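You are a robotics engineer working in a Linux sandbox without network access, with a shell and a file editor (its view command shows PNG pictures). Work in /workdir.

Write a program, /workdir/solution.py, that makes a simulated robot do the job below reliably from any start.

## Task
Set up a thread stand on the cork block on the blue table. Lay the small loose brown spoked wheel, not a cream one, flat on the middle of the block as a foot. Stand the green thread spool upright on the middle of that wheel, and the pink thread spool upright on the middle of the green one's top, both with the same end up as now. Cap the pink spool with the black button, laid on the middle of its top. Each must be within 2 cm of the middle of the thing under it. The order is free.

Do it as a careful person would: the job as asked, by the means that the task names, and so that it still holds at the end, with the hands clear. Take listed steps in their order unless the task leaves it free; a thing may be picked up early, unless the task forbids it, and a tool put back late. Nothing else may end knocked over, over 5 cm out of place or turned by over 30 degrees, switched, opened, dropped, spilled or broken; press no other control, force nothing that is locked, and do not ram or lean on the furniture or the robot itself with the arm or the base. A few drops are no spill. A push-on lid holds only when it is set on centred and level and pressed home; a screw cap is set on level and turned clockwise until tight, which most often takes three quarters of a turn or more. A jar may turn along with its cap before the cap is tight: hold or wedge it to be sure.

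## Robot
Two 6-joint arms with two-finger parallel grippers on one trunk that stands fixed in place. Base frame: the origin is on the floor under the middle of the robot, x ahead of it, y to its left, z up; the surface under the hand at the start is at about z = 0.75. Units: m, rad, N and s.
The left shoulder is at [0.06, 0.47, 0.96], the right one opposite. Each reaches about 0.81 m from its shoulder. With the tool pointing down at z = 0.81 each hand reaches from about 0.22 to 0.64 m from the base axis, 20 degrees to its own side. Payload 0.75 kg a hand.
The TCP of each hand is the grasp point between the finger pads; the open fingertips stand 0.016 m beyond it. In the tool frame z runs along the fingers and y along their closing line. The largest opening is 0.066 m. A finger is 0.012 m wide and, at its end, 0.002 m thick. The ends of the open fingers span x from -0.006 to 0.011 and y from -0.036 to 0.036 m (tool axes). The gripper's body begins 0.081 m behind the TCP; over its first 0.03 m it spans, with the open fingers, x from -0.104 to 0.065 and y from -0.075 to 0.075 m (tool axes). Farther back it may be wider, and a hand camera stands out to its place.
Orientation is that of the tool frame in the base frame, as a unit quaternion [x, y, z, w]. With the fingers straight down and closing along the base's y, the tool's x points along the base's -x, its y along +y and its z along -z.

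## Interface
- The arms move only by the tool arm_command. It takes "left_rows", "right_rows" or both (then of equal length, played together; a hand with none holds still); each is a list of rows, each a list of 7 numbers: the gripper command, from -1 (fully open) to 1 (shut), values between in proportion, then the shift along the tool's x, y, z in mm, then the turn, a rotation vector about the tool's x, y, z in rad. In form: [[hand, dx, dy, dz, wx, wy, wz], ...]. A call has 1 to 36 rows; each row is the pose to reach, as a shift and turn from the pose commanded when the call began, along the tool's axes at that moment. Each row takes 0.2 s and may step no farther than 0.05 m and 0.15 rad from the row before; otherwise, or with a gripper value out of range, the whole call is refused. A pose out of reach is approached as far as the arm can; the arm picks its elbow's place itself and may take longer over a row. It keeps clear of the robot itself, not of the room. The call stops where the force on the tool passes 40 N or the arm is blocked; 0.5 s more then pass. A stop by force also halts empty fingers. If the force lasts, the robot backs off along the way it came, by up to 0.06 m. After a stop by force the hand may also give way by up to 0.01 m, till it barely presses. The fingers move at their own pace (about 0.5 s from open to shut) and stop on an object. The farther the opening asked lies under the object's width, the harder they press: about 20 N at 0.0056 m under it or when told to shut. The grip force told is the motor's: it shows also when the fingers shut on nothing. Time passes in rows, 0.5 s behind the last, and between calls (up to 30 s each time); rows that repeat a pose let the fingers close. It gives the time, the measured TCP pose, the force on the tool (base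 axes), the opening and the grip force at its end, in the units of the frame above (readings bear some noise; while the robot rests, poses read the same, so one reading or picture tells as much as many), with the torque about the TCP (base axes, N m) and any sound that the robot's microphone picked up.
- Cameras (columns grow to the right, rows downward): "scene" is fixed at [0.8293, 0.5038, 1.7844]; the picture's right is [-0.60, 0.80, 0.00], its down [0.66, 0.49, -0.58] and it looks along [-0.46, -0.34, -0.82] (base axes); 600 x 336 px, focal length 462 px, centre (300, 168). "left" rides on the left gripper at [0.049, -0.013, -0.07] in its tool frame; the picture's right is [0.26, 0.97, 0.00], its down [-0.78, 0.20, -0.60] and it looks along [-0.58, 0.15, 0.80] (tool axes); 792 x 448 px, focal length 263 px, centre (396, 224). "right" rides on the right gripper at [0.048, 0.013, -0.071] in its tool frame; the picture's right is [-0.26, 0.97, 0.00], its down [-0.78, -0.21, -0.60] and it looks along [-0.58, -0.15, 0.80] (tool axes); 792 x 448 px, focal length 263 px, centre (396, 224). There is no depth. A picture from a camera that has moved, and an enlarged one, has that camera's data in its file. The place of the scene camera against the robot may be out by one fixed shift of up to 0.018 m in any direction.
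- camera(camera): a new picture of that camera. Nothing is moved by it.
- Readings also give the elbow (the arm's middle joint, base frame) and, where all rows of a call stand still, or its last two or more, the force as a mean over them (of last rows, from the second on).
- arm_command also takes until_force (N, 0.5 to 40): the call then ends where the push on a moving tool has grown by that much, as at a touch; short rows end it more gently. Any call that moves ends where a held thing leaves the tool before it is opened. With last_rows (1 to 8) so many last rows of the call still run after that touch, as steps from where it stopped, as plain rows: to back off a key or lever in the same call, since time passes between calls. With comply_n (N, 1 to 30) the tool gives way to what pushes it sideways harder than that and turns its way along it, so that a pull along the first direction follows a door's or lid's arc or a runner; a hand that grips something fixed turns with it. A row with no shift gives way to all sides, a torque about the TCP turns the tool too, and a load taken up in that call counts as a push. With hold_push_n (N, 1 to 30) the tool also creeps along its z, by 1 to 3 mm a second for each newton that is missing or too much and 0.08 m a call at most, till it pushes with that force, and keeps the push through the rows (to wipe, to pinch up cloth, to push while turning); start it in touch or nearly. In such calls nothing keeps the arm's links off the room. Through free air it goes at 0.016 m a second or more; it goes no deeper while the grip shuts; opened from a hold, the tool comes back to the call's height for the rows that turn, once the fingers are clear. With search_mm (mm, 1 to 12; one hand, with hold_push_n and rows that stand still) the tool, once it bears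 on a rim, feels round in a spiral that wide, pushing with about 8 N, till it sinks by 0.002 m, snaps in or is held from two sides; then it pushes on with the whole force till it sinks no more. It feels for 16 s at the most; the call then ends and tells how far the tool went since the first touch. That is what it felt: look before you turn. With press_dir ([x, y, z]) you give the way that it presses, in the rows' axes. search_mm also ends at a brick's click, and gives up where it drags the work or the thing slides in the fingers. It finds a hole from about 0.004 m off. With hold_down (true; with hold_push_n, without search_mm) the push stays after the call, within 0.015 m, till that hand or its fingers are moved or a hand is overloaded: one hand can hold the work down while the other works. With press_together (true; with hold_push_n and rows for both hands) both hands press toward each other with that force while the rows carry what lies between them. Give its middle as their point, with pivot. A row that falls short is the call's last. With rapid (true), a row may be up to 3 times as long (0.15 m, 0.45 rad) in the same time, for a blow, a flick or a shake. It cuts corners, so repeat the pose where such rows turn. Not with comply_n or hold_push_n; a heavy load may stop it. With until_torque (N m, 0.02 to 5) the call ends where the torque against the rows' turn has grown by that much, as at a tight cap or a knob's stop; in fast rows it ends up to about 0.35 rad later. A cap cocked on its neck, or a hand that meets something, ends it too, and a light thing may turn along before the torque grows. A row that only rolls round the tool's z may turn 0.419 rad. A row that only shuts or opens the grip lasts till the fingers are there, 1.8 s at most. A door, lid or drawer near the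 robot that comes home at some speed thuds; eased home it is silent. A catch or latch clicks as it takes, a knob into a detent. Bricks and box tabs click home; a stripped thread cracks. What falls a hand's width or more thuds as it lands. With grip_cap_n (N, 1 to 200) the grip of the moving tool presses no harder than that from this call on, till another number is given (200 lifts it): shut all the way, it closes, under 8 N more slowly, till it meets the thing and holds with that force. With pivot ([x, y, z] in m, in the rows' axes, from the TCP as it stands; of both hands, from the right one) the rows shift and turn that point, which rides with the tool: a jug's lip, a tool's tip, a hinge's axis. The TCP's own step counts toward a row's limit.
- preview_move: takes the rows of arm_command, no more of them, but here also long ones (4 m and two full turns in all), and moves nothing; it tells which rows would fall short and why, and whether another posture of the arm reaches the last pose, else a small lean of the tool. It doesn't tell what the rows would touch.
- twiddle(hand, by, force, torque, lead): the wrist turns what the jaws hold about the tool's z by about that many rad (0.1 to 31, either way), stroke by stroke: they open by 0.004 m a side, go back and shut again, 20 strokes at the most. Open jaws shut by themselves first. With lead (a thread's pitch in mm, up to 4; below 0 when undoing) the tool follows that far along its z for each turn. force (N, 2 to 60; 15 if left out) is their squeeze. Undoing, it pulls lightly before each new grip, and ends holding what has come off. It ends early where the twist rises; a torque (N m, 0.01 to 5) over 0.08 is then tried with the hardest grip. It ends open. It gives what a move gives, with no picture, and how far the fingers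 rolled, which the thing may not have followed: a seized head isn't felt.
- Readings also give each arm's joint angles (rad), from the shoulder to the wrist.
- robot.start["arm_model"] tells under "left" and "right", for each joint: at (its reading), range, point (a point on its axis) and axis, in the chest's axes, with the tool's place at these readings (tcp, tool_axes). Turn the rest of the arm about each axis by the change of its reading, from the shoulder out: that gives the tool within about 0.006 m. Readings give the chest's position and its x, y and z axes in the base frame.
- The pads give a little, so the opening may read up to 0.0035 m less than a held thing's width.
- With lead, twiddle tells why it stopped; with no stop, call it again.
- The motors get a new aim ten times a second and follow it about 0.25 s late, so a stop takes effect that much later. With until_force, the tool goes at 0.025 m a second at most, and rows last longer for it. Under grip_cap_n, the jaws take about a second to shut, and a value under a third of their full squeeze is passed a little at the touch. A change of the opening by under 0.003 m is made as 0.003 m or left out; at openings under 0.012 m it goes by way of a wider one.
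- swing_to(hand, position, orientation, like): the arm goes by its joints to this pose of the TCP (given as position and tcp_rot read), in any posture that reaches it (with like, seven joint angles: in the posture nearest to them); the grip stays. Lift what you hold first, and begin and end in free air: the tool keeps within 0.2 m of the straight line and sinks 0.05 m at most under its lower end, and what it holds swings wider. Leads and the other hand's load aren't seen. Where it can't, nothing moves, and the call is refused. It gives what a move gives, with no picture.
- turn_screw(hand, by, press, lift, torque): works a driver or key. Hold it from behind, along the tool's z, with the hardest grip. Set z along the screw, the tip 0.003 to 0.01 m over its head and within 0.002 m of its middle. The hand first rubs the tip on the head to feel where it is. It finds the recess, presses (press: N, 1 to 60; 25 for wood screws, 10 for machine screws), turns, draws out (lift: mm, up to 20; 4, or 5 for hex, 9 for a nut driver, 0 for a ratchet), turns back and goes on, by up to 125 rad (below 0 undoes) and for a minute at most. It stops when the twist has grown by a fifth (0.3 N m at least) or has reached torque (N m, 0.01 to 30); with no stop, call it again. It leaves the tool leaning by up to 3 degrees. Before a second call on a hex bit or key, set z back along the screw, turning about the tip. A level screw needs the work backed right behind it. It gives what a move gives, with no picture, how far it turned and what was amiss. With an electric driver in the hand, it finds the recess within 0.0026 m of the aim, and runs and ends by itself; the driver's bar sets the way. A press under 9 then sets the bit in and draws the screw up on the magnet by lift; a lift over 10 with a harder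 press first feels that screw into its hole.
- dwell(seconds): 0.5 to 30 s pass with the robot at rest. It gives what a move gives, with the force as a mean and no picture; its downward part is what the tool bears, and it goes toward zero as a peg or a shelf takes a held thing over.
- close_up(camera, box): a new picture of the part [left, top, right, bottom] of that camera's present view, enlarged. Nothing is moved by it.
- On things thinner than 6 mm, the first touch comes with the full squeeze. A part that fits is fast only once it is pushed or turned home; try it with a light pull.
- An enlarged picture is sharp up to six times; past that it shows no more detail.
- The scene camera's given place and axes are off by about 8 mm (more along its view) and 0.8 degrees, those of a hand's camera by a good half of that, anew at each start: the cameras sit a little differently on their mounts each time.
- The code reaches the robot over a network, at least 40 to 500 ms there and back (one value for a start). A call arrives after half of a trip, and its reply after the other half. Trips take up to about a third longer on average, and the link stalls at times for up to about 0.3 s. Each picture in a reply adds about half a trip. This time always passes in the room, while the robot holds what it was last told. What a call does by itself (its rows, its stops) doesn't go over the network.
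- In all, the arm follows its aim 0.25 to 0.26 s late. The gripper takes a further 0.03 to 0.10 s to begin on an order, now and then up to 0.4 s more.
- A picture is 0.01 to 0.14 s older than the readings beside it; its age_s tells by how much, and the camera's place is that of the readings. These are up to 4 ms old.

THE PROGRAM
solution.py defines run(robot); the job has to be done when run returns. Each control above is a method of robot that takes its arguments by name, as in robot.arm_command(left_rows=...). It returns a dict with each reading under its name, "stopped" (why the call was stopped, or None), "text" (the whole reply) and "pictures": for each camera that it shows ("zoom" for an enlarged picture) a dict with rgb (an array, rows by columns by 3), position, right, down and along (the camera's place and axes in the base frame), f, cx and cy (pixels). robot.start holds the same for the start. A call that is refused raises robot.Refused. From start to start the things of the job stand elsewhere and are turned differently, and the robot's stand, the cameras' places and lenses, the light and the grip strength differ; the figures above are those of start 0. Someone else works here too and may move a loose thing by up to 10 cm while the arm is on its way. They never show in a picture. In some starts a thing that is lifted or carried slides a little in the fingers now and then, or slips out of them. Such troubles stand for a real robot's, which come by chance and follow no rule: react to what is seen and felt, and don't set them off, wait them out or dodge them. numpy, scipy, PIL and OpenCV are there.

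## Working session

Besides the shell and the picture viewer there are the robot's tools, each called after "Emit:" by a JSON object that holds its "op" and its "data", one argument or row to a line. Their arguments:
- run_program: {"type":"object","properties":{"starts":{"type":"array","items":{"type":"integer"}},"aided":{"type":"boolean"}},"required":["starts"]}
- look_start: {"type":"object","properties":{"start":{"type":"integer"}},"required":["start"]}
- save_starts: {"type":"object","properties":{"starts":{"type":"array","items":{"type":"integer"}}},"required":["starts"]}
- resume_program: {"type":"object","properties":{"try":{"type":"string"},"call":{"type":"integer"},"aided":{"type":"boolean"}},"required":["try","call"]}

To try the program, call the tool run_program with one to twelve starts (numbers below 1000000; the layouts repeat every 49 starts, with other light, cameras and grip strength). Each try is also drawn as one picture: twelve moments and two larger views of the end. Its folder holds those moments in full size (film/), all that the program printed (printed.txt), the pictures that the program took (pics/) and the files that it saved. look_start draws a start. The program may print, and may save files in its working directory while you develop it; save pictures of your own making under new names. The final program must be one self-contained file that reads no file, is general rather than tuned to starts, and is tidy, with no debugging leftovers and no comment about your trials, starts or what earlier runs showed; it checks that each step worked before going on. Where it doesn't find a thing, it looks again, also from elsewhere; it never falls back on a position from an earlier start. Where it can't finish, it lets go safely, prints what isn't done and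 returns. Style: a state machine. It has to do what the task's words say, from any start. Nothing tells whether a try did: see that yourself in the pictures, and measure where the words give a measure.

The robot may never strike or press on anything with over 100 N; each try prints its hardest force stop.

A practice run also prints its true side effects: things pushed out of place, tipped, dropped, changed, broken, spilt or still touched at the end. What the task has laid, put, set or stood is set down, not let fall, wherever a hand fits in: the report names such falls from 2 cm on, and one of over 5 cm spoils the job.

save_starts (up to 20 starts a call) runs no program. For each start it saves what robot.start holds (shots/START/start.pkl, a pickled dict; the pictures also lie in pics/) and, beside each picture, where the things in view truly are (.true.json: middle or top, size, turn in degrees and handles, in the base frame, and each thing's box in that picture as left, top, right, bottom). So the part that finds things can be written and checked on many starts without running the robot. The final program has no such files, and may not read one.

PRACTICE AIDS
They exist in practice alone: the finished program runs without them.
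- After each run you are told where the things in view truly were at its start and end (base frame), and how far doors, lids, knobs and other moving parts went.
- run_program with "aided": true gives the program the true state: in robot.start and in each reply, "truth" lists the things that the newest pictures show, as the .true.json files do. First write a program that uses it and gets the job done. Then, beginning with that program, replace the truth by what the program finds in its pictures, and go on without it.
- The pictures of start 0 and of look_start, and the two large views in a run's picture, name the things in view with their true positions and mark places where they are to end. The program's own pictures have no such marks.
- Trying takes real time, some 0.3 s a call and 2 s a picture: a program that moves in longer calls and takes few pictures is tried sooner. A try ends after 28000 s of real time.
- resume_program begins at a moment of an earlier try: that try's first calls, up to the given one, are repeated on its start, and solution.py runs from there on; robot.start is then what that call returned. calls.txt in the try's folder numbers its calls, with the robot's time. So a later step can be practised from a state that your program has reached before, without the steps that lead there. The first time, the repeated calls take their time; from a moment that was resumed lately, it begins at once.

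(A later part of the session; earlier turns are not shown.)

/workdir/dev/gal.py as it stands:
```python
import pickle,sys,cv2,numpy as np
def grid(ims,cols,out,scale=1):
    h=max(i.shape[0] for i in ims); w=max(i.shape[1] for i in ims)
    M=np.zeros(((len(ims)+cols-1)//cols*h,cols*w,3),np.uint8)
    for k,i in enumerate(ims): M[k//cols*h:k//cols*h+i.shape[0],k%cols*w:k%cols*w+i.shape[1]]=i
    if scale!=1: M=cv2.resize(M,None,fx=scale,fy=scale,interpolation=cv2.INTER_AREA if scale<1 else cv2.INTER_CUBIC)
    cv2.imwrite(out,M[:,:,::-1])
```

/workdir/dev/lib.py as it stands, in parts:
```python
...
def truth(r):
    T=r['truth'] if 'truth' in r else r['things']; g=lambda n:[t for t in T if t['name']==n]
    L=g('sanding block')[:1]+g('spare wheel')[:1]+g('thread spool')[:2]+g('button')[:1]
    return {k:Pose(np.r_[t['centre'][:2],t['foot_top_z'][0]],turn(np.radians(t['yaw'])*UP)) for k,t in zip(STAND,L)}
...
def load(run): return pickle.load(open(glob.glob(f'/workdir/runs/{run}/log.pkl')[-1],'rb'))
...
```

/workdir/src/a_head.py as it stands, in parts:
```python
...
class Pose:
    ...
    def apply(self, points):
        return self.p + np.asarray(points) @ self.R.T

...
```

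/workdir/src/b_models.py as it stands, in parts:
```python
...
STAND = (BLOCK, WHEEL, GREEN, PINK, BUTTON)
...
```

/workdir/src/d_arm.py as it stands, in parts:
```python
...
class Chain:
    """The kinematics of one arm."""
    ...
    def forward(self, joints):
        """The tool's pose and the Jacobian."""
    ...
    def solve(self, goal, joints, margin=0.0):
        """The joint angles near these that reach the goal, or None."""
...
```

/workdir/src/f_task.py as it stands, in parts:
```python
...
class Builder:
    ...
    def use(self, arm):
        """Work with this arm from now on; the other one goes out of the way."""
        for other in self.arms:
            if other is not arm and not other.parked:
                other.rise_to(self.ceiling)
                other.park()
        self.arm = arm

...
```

View /workdir/view/m0.png

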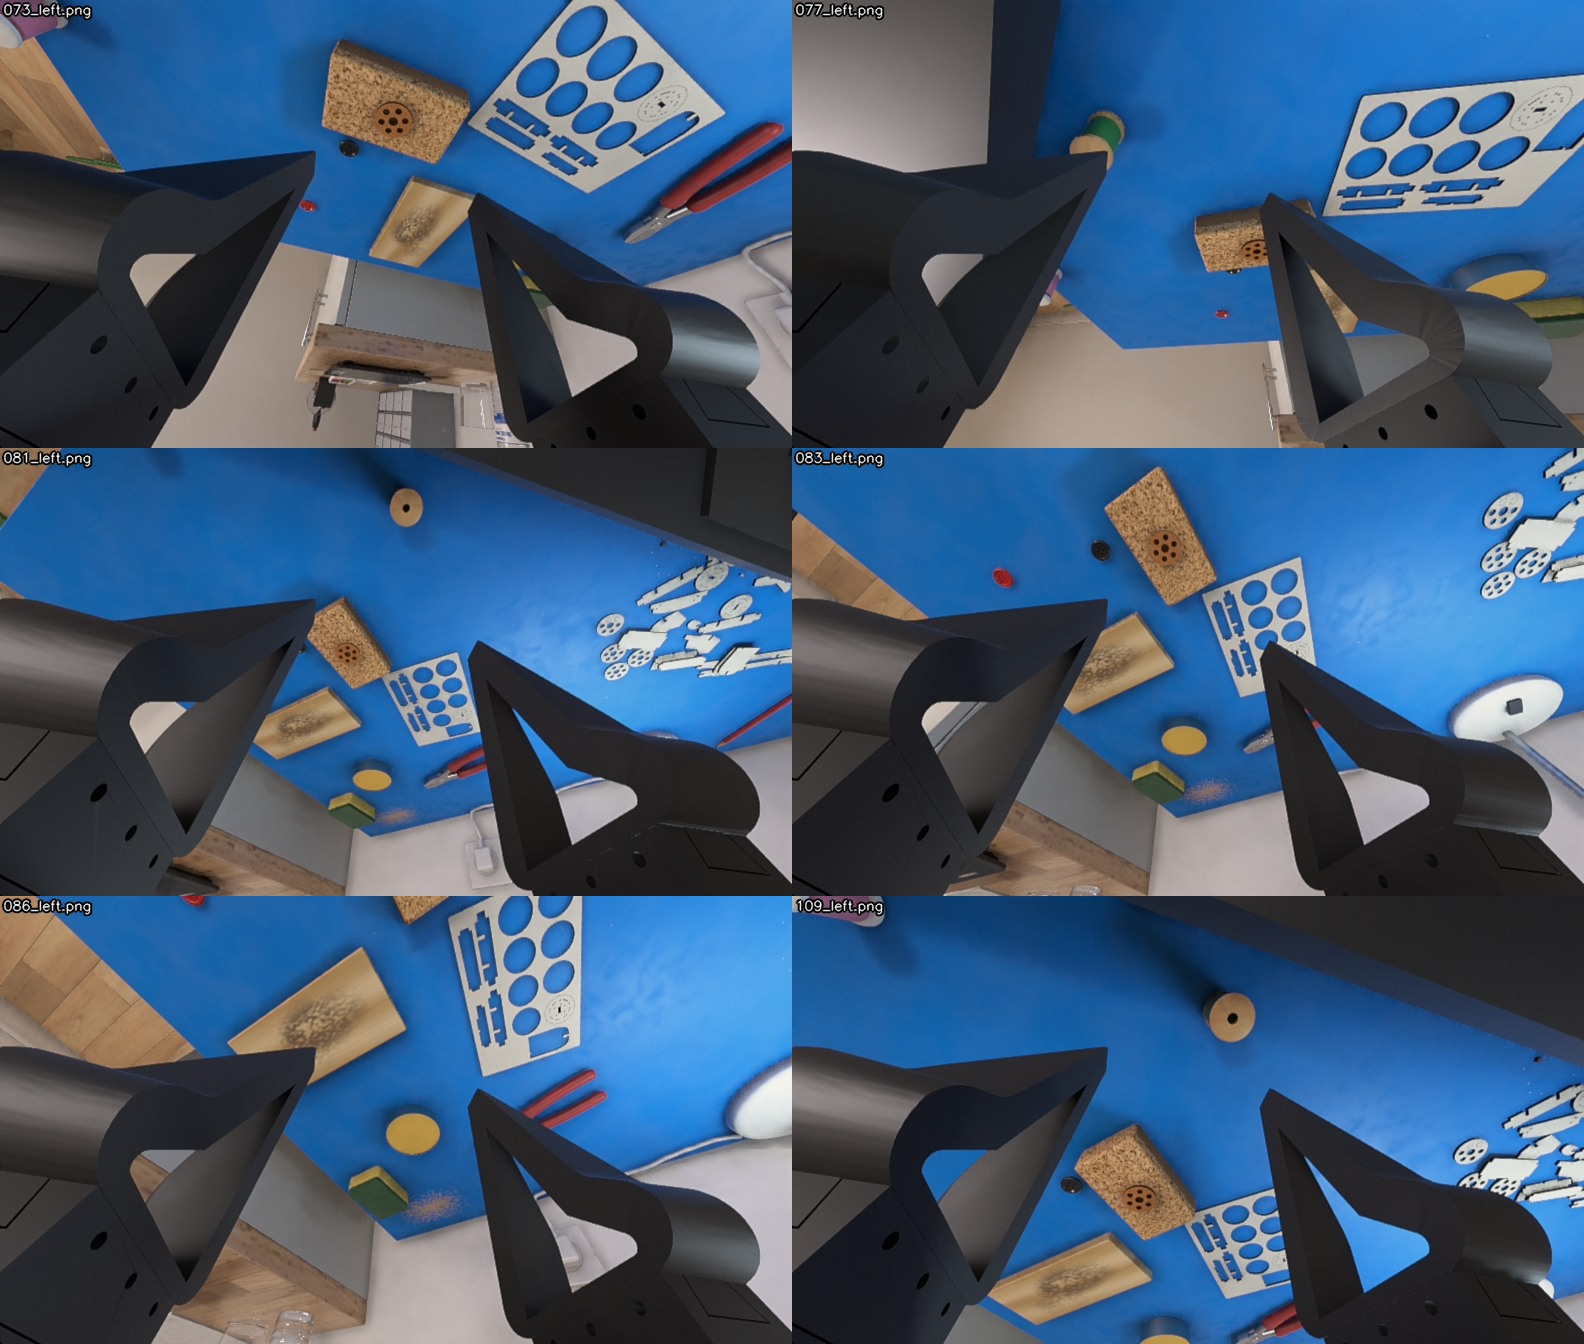

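```bash
cd /workdir/dev && cat mv.py; python mv.py 008_start9 5 22 | cut -c1-200; python - <<'EOF'
from lib import *
import os
P={'left':[],'right':[]}; T={k.name:[] for k in STAND}; C=[]
for s in range(40):
    st=pickle.load(open(f'/workdir/shots/{s}/start.pkl','rb'))
    for h in P: P[h].append(st[h+'_position'])
    C.append(st['pictures']['scene']['position'])
    f=glob.glob(f'/workdir/shots/{s}/pics/*scene.true.json')[0]
    try:
        t=truth(json.load(open(f)))
        if len(t)==5:
            for k,p in t.items(): T[k.name].append(p.p)
    except Exception as e: print(s,e)
np.set_printoptions(precision=3)
for h in P: print(h,np.min(P[h],0),np.max(P[h],0))
for k in T: print(k,len(T[k]),np.min(T[k],0),np.max(T[k],0))
print(st['arm_model']['left']['range'])
ch=Chain(st,'left'); print(ch.wrist, ch.shoulder)
EOF
```

```text
from lib import *
np.set_printoptions(precision=0,suppress=True,linewidth=200,formatter={'float':lambda x:'%4.0f'%x})
L=load(sys.argv[1])
for m in L['moves'][int(sys.argv[2]):int(sys.argv[3])]:
    lead=m['band'][:,0]+m['sense']*m['band'][:,1]
    j=[0,1,2,4]
    print('%-22s'%m['tag'][:22],m['hand'][0],'dq',(m['qg']-m['q'])[j]*1000,'err',(m['qe']-m['qg'])[j]*1000,'edge',((lead+m['qg']-m['qe'])*1000)[j],'s',m['sense'][j].astype(int),'pe',(m['pe']-m['goal'])*1000,'T' if m['touch'] else '')
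approach brown         l dq [ -91   22  -21   43] err [   0   -1   -8    0] edge [  -5    6   -5    3] s [-1  1 -1  1] pe [   1   -3    2] 
grip brown             l dq [  31   81   97 -174] err [  -2   -2   -1   -4] edge [   2    8    6   -3] s [ 1  1  1 -1] pe [   1   -1    1] 
grip brown             l dq [  24   80   38 -113] err [  -5    1    2   -2] edge [   7    7    4   -2] s [ 1  1  1 -1] pe [   2    2   -1] 
grip brown             l dq [   9   16    5  -23] err [   1    1   -1   -0] edge [   5    6    6   -2] s [ 1  1  1 -1] pe [   0   -0   -0] 
grip brown             l dq [   2   10   -1   -7] err [   1   -4   -2    4] edge [   4   11   -3   -6] s [ 1  1 -1 -1] pe [   0   -1    2] T
grip brown             l dq [  -3   -5    0    7] err [  -2    5    0    0] edge [  -1  -14    0    3] s [-1 -1  0  1] pe [   1    2   -2] 
grip brown             l dq [   4    5    1  -11] err [  -4   -5    0    5] edge [   9   11    5   -7] s [ 1  1  1 -1] pe [   2    1    2] T
grip brown             l dq [   2   -5   -1    5] err [   1    6   -2   -1] edge [   4  -19   -2    4] s [ 1 -1 -1  1] pe [  -0   -0   -2] 
grip brown             l dq [   0    4    4  -10] err [  -2   -2   -5   11] edge [   3    8   11  -13] s [ 0  1  1 -1] pe [   0   -0    2] T
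grip brown             l dq [  -0   -7    2    1] err [  -1    5    3   -2] edge [   2  -22    3    6] s [ 0 -1  1  1] pe [  -1    1   -2] 
grip brown             l dq [   2    5   -1  -10] err [  -0   -4   -3    9] edge [   5    9   -0  -11] s [ 1  1 -1 -1] pe [   0    0    2] T
grip brown             l dq [  -0  -57   -3   58] err [   0    9    0   -2] edge [   1  -29   -3    7] s [ 0 -1 -1  1] pe [  -0    2   -4] 
recover brown          l dq [  -0  -55  -32   84] err [   2   -1   -1    1] edge [  -1  -26   -3    5] s [ 0 -1 -1  1] pe [  -3   -2    1] 
find brown             l dq [-120 -487  254  112] err [  -3  -17   10   -2] edge [   2   -9  -12    7] s [-1 -1 -1  1] pe [  -2    2    2] 
inspect brown          l dq [ 173  446 -305 -431] err [   3   -5   -1    0] edge [   2   13  -11   -1] s [ 1  1 -1 -1] pe [  -2   -2    3] 
approach brown         l dq [-147  122  -28  429] err [  -1    3   -4    6] edge [   4   10   -7    2] s [ 1  1 -1  1] pe [   1    0   -0] 
approach brown         l dq [  57  -50   59 -104] err [  -1   13   -3    2] edge [   5  -23    5   -5] s [ 1 -1  1 -1] pe [  -0    0   -4] 
left [ 0.278 -0.043  0.942] [0.451 0.449 1.07 ]
right [ 0.274 -0.394  0.941] [0.419 0.049 1.074]
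cork block 40 [ 0.306 -0.188  0.75 ] [0.539 0.254 0.75 ]
brown wheel 40 [ 0.226 -0.269  0.75 ] [0.454 0.286 0.75 ]
green spool 40 [ 0.231 -0.081  0.75 ] [0.54 0.4  0.75]
pink spool 40 [ 0.218 -0.32   0.75 ] [0.51 0.13 0.75]
black button 40 [ 0.392 -0.306  0.75 ] [0.535 0.129 0.75 ]
[[-3.05433, 3.05433], [-1.81514, 1.22173], [0.0, 0.0], [0.03491, 3.10669], [-3.05433, 3.05433], [-1.8326, 2.19911], [-3.05433, 3.05433]]
[-0.  -0.  -0.2] [0.06 0.47 0.96]
```

```bash
cd /workdir/dev && cat > fr.py <<'EOF'
from lib import *
np.set_printoptions(precision=1,suppress=True,linewidth=200)
for run in sys.argv[1].split(','):
    L=load(run); print(run)
    for j in (0,1,2,4):
        out=''
        for s in (-1,1):
            for name,test in (('fast',lambda m:m['pace']>0.02),('mid',lambda m:0.005<m['pace']<0.02),('slow',lambda m:m['pace']<0.005)):
                e=[(m['band'][j,0]+s*m['band'][j,1]+m['qg'][j]-m['qe'][j])*1000 for m in L['moves'] if m['hand']=='left' and not m['touch'] and m['sense'][j]==s and test(m) and (m['qe'][j]-m['q'][j])*s>0.001]
                out+=' | %+d %s n%2d %5.1f±%3.1f'%(s,name,len(e),np.mean(e) if e else 0,np.std(e) if e else 0)
        print(' J%d'%j,out)
    for name,test in (('fast',lambda m:m['pace']>0.02),('mid',lambda m:0.005<m['pace']<0.02),('slow',lambda m:m['pace']<0.005)):
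        e=np.array([m['pe']-m['goal'] for m in L['moves'] if test(m) and not m['touch']])*1000
        if len(e): print('  ',name,len(e),'rms',np.sqrt((e**2).mean(0)),'max',np.abs(e).max(0))
EOF
python fr.py 008_start0,008_start8,008_start9,008_start12
```

```text
008_start0
 J0  | -1 fast n11  -2.1±2.7 | -1 mid n 7  -2.0±0.9 | -1 slow n 9  -2.5±1.1 | +1 fast n11   2.0±1.1 | +1 mid n 7   2.1±1.1 | +1 slow n 5   2.8±1.5
 J1  | -1 fast n21 -25.9±7.3 | -1 mid n11 -31.2±4.5 | -1 slow n 9 -29.7±4.6 | +1 fast n 9   8.3±1.9 | +1 mid n14   9.2±3.4 | +1 slow n10   7.7±2.9
 J2  | -1 fast n18  -6.6±4.5 | -1 mid n17  -6.1±3.9 | -1 slow n 6  -4.1±3.0 | +1 fast n11   3.6±3.4 | +1 mid n 7   4.0±2.1 | +1 slow n13   6.3±2.9
 J4  | -1 fast n 9  -1.9±3.3 | -1 mid n11  -6.1±4.5 | -1 slow n14  -6.5±5.0 | +1 fast n21   3.0±4.2 | +1 mid n13   5.4±3.6 | +1 slow n 4   6.7±5.3
   fast 33 rms [1.1 1.1 2. ] max [2.3 2.4 4.8]
   mid 25 rms [1.1 0.8 2.5] max [2.6 1.4 6.2]
   slow 21 rms [1.  0.8 1.7] max [1.7 1.7 3.8]
008_start8
 J0  | -1 fast n47   9.9±6.1 | -1 mid n13  -1.3±1.3 | -1 slow n 5  -1.6±1.3 | +1 fast n45   4.5±1.8 | +1 mid n 4   3.2±0.2 | +1 slow n 2   2.2±0.6
 J1  | -1 fast n47 -23.5±12.2 | -1 mid n11 -36.5±5.2 | -1 slow n 8 -38.7±4.1 | +1 fast n45  12.4±3.9 | +1 mid n16   8.8±4.8 | +1 slow n 6   8.3±3.5
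 J2  | -1 fast n59  -5.9±4.2 | -1 mid n18  -4.4±5.5 | -1 slow n 6  -1.5±3.2 | +1 fast n34   5.6±3.0 | +1 mid n 8  10.5±2.4 | +1 slow n 8  10.1±5.8
 J4  | -1 fast n21  -7.1±3.8 | -1 mid n12 -10.0±4.8 | -1 slow n10  -8.6±3.8 | +1 fast n57   2.7±4.1 | +1 mid n14  -2.8±5.6 | +1 slow n 2  -4.1±4.8
   fast 187 rms [1.4 1.6 2. ] max [ 4.4  5.8 11.7]
   mid 32 rms [0.9 0.9 2.7] max [ 2.   2.  11.3]
   slow 20 rms [0.9 1.  3.4] max [ 2.5  1.8 10.2]
008_start9
 J0  | -1 fast n 5   2.7±9.5 | -1 mid n 0   0.0±0.0 | -1 slow n 2  -2.1±0.7 | +1 fast n 4   2.5±1.5 | +1 mid n 4   3.4±1.9 | +1 slow n 3   3.7±1.3
 J1  | -1 fast n 8 -17.8±8.5 | -1 mid n 2 -28.8±0.6 | -1 slow n 4 -24.5±2.8 | +1 fast n 6   8.9±2.6 | +1 mid n 5   9.8±2.6 | +1 slow n 2   7.9±2.1
 J2  | -1 fast n 9  -7.4±3.1 | -1 mid n 3  -3.0±2.3 | -1 slow n 2  -3.3±0.8 | +1 fast n 4   2.9±4.0 | +1 mid n 4   4.7±1.9 | +1 slow n 4   3.9±1.3
 J4  | -1 fast n 3  -4.1±2.1 | -1 mid n 5  -3.0±2.1 | -1 slow n 3  -2.0±1.2 | +1 fast n10   5.4±3.3 | +1 mid n 2   4.3±3.2 | +1 slow n 5   2.9±1.3
   fast 16 rms [1.6 1.3 2.6] max [2.9 2.5 4.5]
   mid 7 rms [1.1 1.2 1.7] max [2.1 1.8 3.9]
   slow 9 rms [0.6 0.7 1.5] max [1.2 1.8 2.3]
008_start12
 J0  | -1 fast n37  -1.6±1.8 | -1 mid n 0   0.0±0.0 | -1 slow n 0   0.0±0.0 | +1 fast n22   0.4±1.3 | +1 mid n 3   2.0±0.9 | +1 slow n 2   3.4±1.4
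 J1  | -1 fast n27 -21.5±4.1 | -1 mid n 2 -28.4±6.4 | -1 slow n 2 -30.1±3.2 | +1 fast n40   3.1±3.3 | +1 mid n 3   5.7±2.7 | +1 slow n 2   4.8±3.3
 J2  | -1 fast n52  -5.1±4.0 | -1 mid n 3  -6.5±2.3 | -1 slow n 0   0.0±0.0 | +1 fast n15   6.6±1.8 | +1 mid n 2   8.6±0.4 | +1 slow n 3   7.4±1.3
 J4  | -1 fast n15  -5.0±3.1 | -1 mid n 3  -9.3±2.7 | -1 slow n 3  -7.3±0.7 | +1 fast n42   0.5±3.8 | +1 mid n 2   3.6±2.0 | +1 slow n 1   1.7±0.0
   fast 113 rms [1.2 1.4 1.7] max [3.9 3.3 4.5]
   mid 5 rms [0.3 0.7 1.3] max [0.5 0.9 2. ]
   slow 4 rms [0.8 0.4 1.4] max [1.4 0.7 2.9]
```

```bash
cd /workdir/dev && python - <<'EOF'
from lib import *
np.set_printoptions(precision=0,suppress=True,linewidth=200,formatter={'float':lambda x:'%4.0f'%x})
for run in ('008_start0','008_start8'):
  L=load(run)
  for i,m in enumerate(L['moves']):
    if m['pace']<0.02 and np.abs(m['pe']-m['goal']).max()>0.003:
        lead=m['band'][:,0]+m['sense']*m['band'][:,1]; j=[0,1,2,4]
        print(run[-1],i,'%-16s'%m['tag'][:16],'dq',(m['qg']-m['q'])[j]*1000,'err',(m['qe']-m['qg'])[j]*1000,'edge',((lead+m['qg']-m['qe'])*1000)[j],'pe',(m['pe']-m['goal'])*1000,'T' if m['touch'] else '')
EOF
```

```text
0 20 set_down brown   dq [ -16   -7   86  -85] err [  -0    7    1   -2] edge [  -2  -28    5  -10] pe [  -0    1   -3] 
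0 31 grip green       dq [  -0  -57  -11   68] err [   1    7    4  -10] edge [  -2  -27   -4    8] pe [  -1    0   -4] 
0 35 set_down green   dq [ -15  -19  101  -82] err [   1    9   -1   -7] edge [  -4  -32    7   -4] pe [  -0   -1   -4] 
0 48 grip green       dq [  -0  -39  -22   59] err [   0    9   -2   -2] edge [   0  -37   -1   -1] pe [   0    1   -4] 
0 62 grip pink        dq [  -0  -43  -12   55] err [   0   10    2   -5] edge [   0  -36   -6   11] pe [  -1    1   -6] 
0 81 grip black       dq [  -0    7   -4   -2] err [   0   -4   -2    3] edge [   1    6    2  -11] pe [   0   -1    3] T
0 84 grip black       dq [  -0  -42   -6   47] err [   1    5    7   -4] edge [   1  -41   -6    6] pe [  -1    1   -5] 
0 87 set_down black   dq [  -2   73  -69   10] err [  -2  -10    2    3] edge [  -2   14  -15    6] pe [  -0    1    5] 
8 34 set_down green   dq [  -1  -62  185 -137] err [   1   15    5  -12] edge [  -1  -34    8   -2] pe [  -2    0  -10] 
8 35 set_down green   dq [  -0  -12   14  -13] err [  -0    6   -3    1] edge [   1  -40   12   -9] pe [  -0    0   -3] 
8 48 set_down pink    dq [  -1   83 -124   39] err [  -1   11   -7   -0] edge [  -2   -2   -0   -4] pe [   1   -0   -4] 
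8 49 set_down pink    dq [  -1  -74  174 -105] err [  -2    6   -3    2] edge [  -0  -46   17   -9] pe [   0    0   -3] 
8 65 grip black       dq [  -3   11  -13    2] err [   0   -6    0    2] edge [  -5   15   -3   -4] pe [   1   -0    3] T
8 71 set_down black   dq [   2  233 -427  206] err [  -1  -23   27  -17] edge [   4   31  -35   15] pe [   2   -1    7] 
8 72 set_down black   dq [  -7 -199  467 -271] err [  -2   21  -24   13] edge [  -3  -49   25  -17] pe [   2   -1   -6] 
8 73 set_down black   dq [   4  -44   91  -72] err [   1   -5  -11    7] edge [   2  -43   35  -23] pe [   0    2    7] 
8 81 grip black       dq [  -6  -64   72  -19] err [  -0   19   -1   -3] edge [  -0  -39   12  -10] pe [   1    1  -11] 
8 101 set_down black   dq [   0    7   -2   -5] err [  -0   -6    1    5] edge [   1   12   -5  -16] pe [   0    1    3] T
8 120 set_down pink    dq [   0    3    4   -3] err [  -0   -2   -0  -13] edge [   1   11   14   -7] pe [   2   -1    3] T
8 121 set_down pink    dq [   0    3    1   12] err [  -0   -3   -2   -6] edge [   1   12   15    2] pe [   1   -1    4] T
```

```bash
cd /workdir/dev && cat > fr2.py <<'EOF'
from lib import *
import matplotlib; matplotlib.use('Agg'); import matplotlib.pyplot as plt
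runs=sys.argv[1].split(',')
fig,ax=plt.subplots(3,len(runs),figsize=(4*len(runs),9),squeeze=False)
for c,run in enumerate(runs):
    L=load(run); ch={h:Chain(L['start'],h) for h in ('left','right')}
    for r,j in enumerate((1,2,4)):
        for m in L['moves']:
            s=m['sense'][j]
            if m['touch'] or s==0 or (m['qe'][j]-m['q'][j])*s<0.001: continue
            t,J=ch[m['hand']].forward(m['qe']); w=t.apply(ch[m['hand']].wrist)
            x=np.linalg.norm((w-ch[m['hand']].shoulder)[:2])
            e=(m['band'][j,0]+s*m['band'][j,1]+m['qg'][j]-m['qe'][j])*1000
            ax[r,c].plot(x,e,('r' if s>0 else 'b')+('x' if m['pace']>0.02 else 'o'),ms=4,alpha=1 if m['hand']=='left' else .3)
        ax[r,c].set_title(f'{run} J{j}'); ax[r,c].grid()
plt.tight_layout(); plt.savefig('/workdir/view/m0.png',dpi=75)
EOF
python fr2.py 008_start0,008_start8,008_start9,008_start12
```

```text
Traceback (most recent call last):
  File "/workdir/dev/fr2.py", line 2, in <module>
    import matplotlib; matplotlib.use('Agg'); import matplotlib.pyplot as plt
    ^^^^^^^^^^^^^^^^^
ModuleNotFoundError: No module named 'matplotlib'
```

View /workdir/view/m0.png

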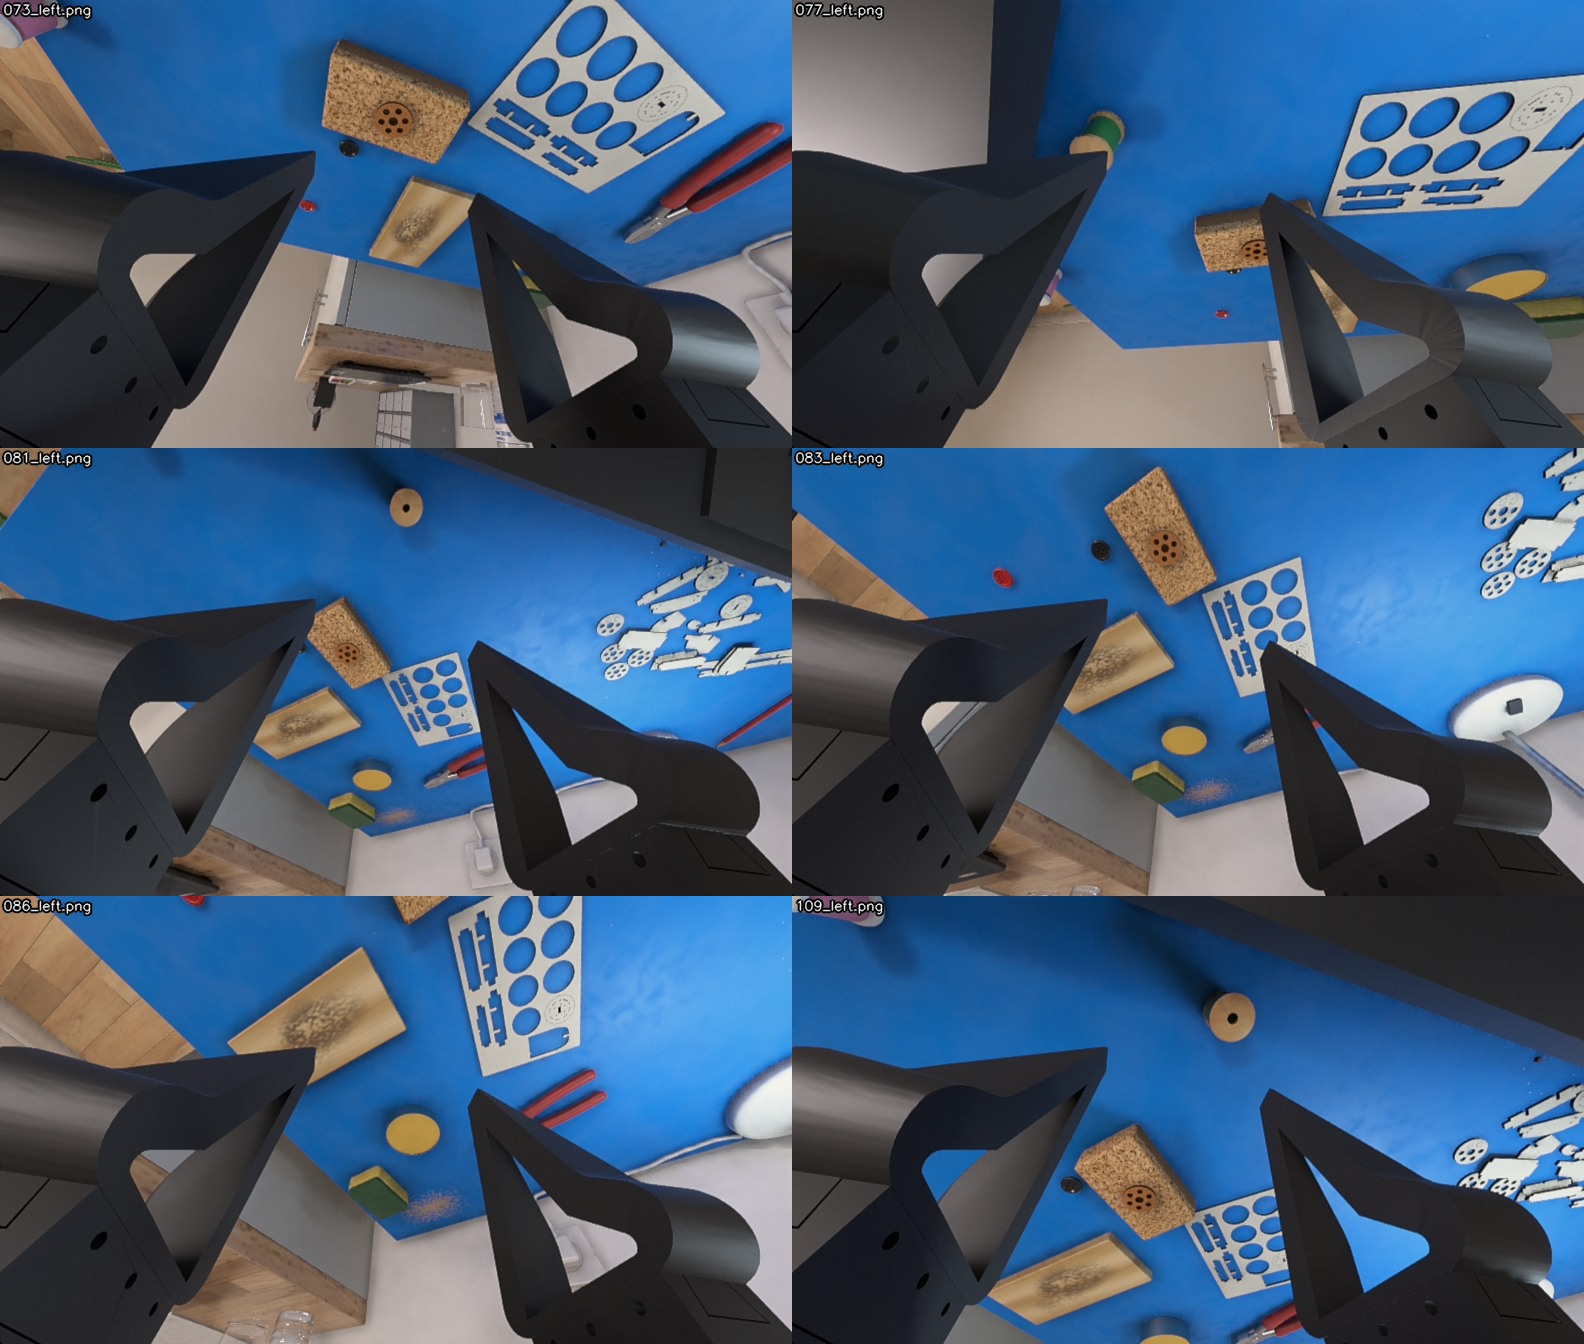

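```bash
cd /workdir/dev && cat > fr2.py <<'EOF'
from lib import *
bins=[0,.3,.36,.42,.47,.52,.56,.7]
for run in sys.argv[1].split(','):
    L=load(run); ch={h:Chain(L['start'],h) for h in ('left','right')}; print(run,bins)
    for j in (1,2,4):
      for s in (-1,1):
        X=[];E=[]
        for m in L['moves']:
            if m['touch'] or m['sense'][j]!=s or (m['qe'][j]-m['q'][j])*s<0.001 or m['hand']!='left': continue
            t,J=ch[m['hand']].forward(m['qe']); w=t.apply(ch[m['hand']].wrist)
            X.append(np.linalg.norm((w-ch[m['hand']].shoulder)[:2])); E.append((m['band'][j,0]+s*m['band'][j,1]+m['qg'][j]-m['qe'][j])*1000)
        X=np.digitize(X,bins);E=np.array(E)
        print('  J%d %+d'%(j,s),' '.join('%4.0f±%-2.0f'%(E[X==b].mean(),E[X==b].std()) if (X==b).any() else '   .   ' for b in range(1,len(bins))))
EOF
python fr2.py 008_start0,008_start8,008_start12
```

```text
008_start0 [0, 0.3, 0.36, 0.42, 0.47, 0.52, 0.56, 0.7]
  J1 -1  -11±1   -24±2   -24±3   -28±2   -33±3   -37±4     .   
  J1 +1    .      11±1    11±1     9±1     8±3     4±4     3±0 
  J2 -1    .      -6±3    -8±3    -6±3    -6±4    -8±5     2±0 
  J2 +1    4±0     6±2     4±2     3±4     6±4     4±3     .   
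  J4 -1    .       2±2    -4±4    -5±5    -8±3    -9±1     .   
  J4 +1    6±0     9±1     4±4     1±3     4±4     7±1    -2±0 
008_start8 [0, 0.3, 0.36, 0.42, 0.47, 0.52, 0.56, 0.7]
  J1 -1  -14±2   -19±3     .       .     -34±2   -39±3     .   
  J1 +1    .      16±2    14±2     .      10±2     8±2     2±4 
  J2 -1    .      -9±3    -8±3     .      -5±4    -3±4     3±6 
  J2 +1    5±2     .       .       .       8±4    10±4     .   
  J4 -1   -1±1    -6±2     .       .      -7±3   -11±4     .   
  J4 +1    6±2    -4±1     .       .       2±3    -1±4    -9±8 
008_start12 [0, 0.3, 0.36, 0.42, 0.47, 0.52, 0.56, 0.7]
  J1 -1  -18±2   -24±3     .     -33±1     .       .       .   
  J1 +1    9±0     6±2     3±2     4±3    -1±2     .       .   
  J2 -1  -10±1    -7±3    -5±3    -6±2     0±3     .       .   
  J2 +1    6±2     8±1     .       8±1     .       .       .   
  J4 -1   -3±0    -6±3     .      -7±1     .       .       .   
  J4 +1    4±2     3±3     0±2     1±1    -4±3     .       .   
```

```bash
cd /workdir/dev && cat > fr3.py <<'EOF'
from lib import *
np.set_printoptions(precision=1,suppress=True,linewidth=200)
for j in range(6):
  for run in sys.argv[1].split(','):
    L=load(run); ch={h:Chain(L['start'],h) for h in ('left','right')}
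    A=[];E=[]
    for m in L['moves']:
        s=m['sense'][j]
        if m['touch'] or s==0 or (m['qe'][j]-m['q'][j])*s<0.001 or m['hand']!='left' or m['length']>0.2: continue
        t,J=ch[m['hand']].forward(m['qe']); c=t.R@[0,0,-0.1]
        l=(J[:3,j]+np.cross(J[3:,j],c))[2]
        A.append([1,s,l,s*l]); E.append((m['band'][j,0]+s*m['band'][j,1]+m['qg'][j]-m['qe'][j])*1000)
    A=np.array(A);E=np.array(E)
    r0=E-A[:,:2]@np.linalg.lstsq(A[:,:2],E,rcond=None)[0]
    x=np.linalg.solve(A.T@A+np.diag([1e-6,1e-6,1e-4,1e-4]),A.T@E); r=E-A@x
    print('J%d'%j,run,len(E),'lever %.2f±%.2f'%(A[:,2].mean(),A[:,2].std()),x,'res %.1f -> %.1f'%(r0.std(),r.std()))
EOF
python fr3.py 008_start0,008_start8,008_start9,008_start12
```

```text
J0 008_start0 43 lever 0.00±0.00 [-0.   2.4  0.   0. ] res 1.4 -> 1.4
J0 008_start8 36 lever 0.00±0.00 [0.9 2.2 0.  0. ] res 1.2 -> 1.2
J0 008_start9 12 lever 0.00±0.00 [0.3 3.4 0.  0. ] res 1.5 -> 1.5
J0 008_start12 39 lever 0.00±0.00 [-0.8  1.6  0.   0. ] res 1.5 -> 1.5
J1 008_start0 69 lever -0.47±0.07 [ 14.    9.9  51.7 -19.7] res 5.0 -> 2.9
J1 008_start8 66 lever -0.57±0.06 [ 23.8   6.9  67.1 -27.7] res 4.9 -> 2.8
J1 008_start9 20 lever -0.42±0.05 [ 11.5   4.3  45.8 -29.5] res 4.6 -> 2.8
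J1 008_start12 52 lever -0.39±0.08 [ 11.4   9.1  62.2 -20.5] res 4.0 -> 2.0
J2 008_start0 67 lever -0.28±0.03 [ 6.   6.2 23.3  3.3] res 3.7 -> 3.6
J2 008_start8 66 lever -0.32±0.03 [-27.   -9.7 -91.3 -49.2] res 4.5 -> 4.1
J2 008_start9 20 lever -0.24±0.04 [  4.9  -3.2  19.4 -31.6] res 2.1 -> 1.5
J2 008_start12 51 lever -0.28±0.03 [ -7.1  13.7 -30.7  24.9] res 3.9 -> 3.7
J3 008_start0 57 lever 0.01±0.01 [  8.    1.7 277.9 100.6] res 5.6 -> 5.3
J3 008_start8 43 lever -0.01±0.01 [  -2.3    2.9 -238.3  -53.7] res 5.3 -> 4.6
J3 008_start9 18 lever 0.01±0.01 [  1.4   0.2 256.7 324.2] res 8.3 -> 7.8
J3 008_start12 40 lever 0.00±0.00 [  4.    1.3  91.7 364.9] res 2.5 -> 2.2
J4 008_start0 66 lever -0.01±0.01 [  1.3   5.7 108.5  51.7] res 4.5 -> 4.4
J4 008_start8 65 lever -0.04±0.01 [ -1.8   1.9  86.2 -53.6] res 4.8 -> 4.6
J4 008_start9 21 lever 0.01±0.01 [  0.6   3.4 -32.4  -9.1] res 2.1 -> 2.1
J4 008_start12 52 lever -0.00±0.01 [ -3.6   4.  -45.1 -14.4] res 3.6 -> 3.6
J5 008_start0 62 lever 0.00±0.00 [-4.   2.7 -1.8  2. ] res 4.4 -> 4.4
J5 008_start8 45 lever 0.00±0.00 [ 2.5  2.8  0.4 -0.5] res 4.8 -> 4.8
J5 008_start9 18 lever -0.00±0.00 [-1.1  4.7  0.1 -0. ] res 4.8 -> 4.8
J5 008_start12 46 lever -0.00±0.00 [-2.5  1.2  0.2 -0.3] res 3.8 -> 3.8
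```

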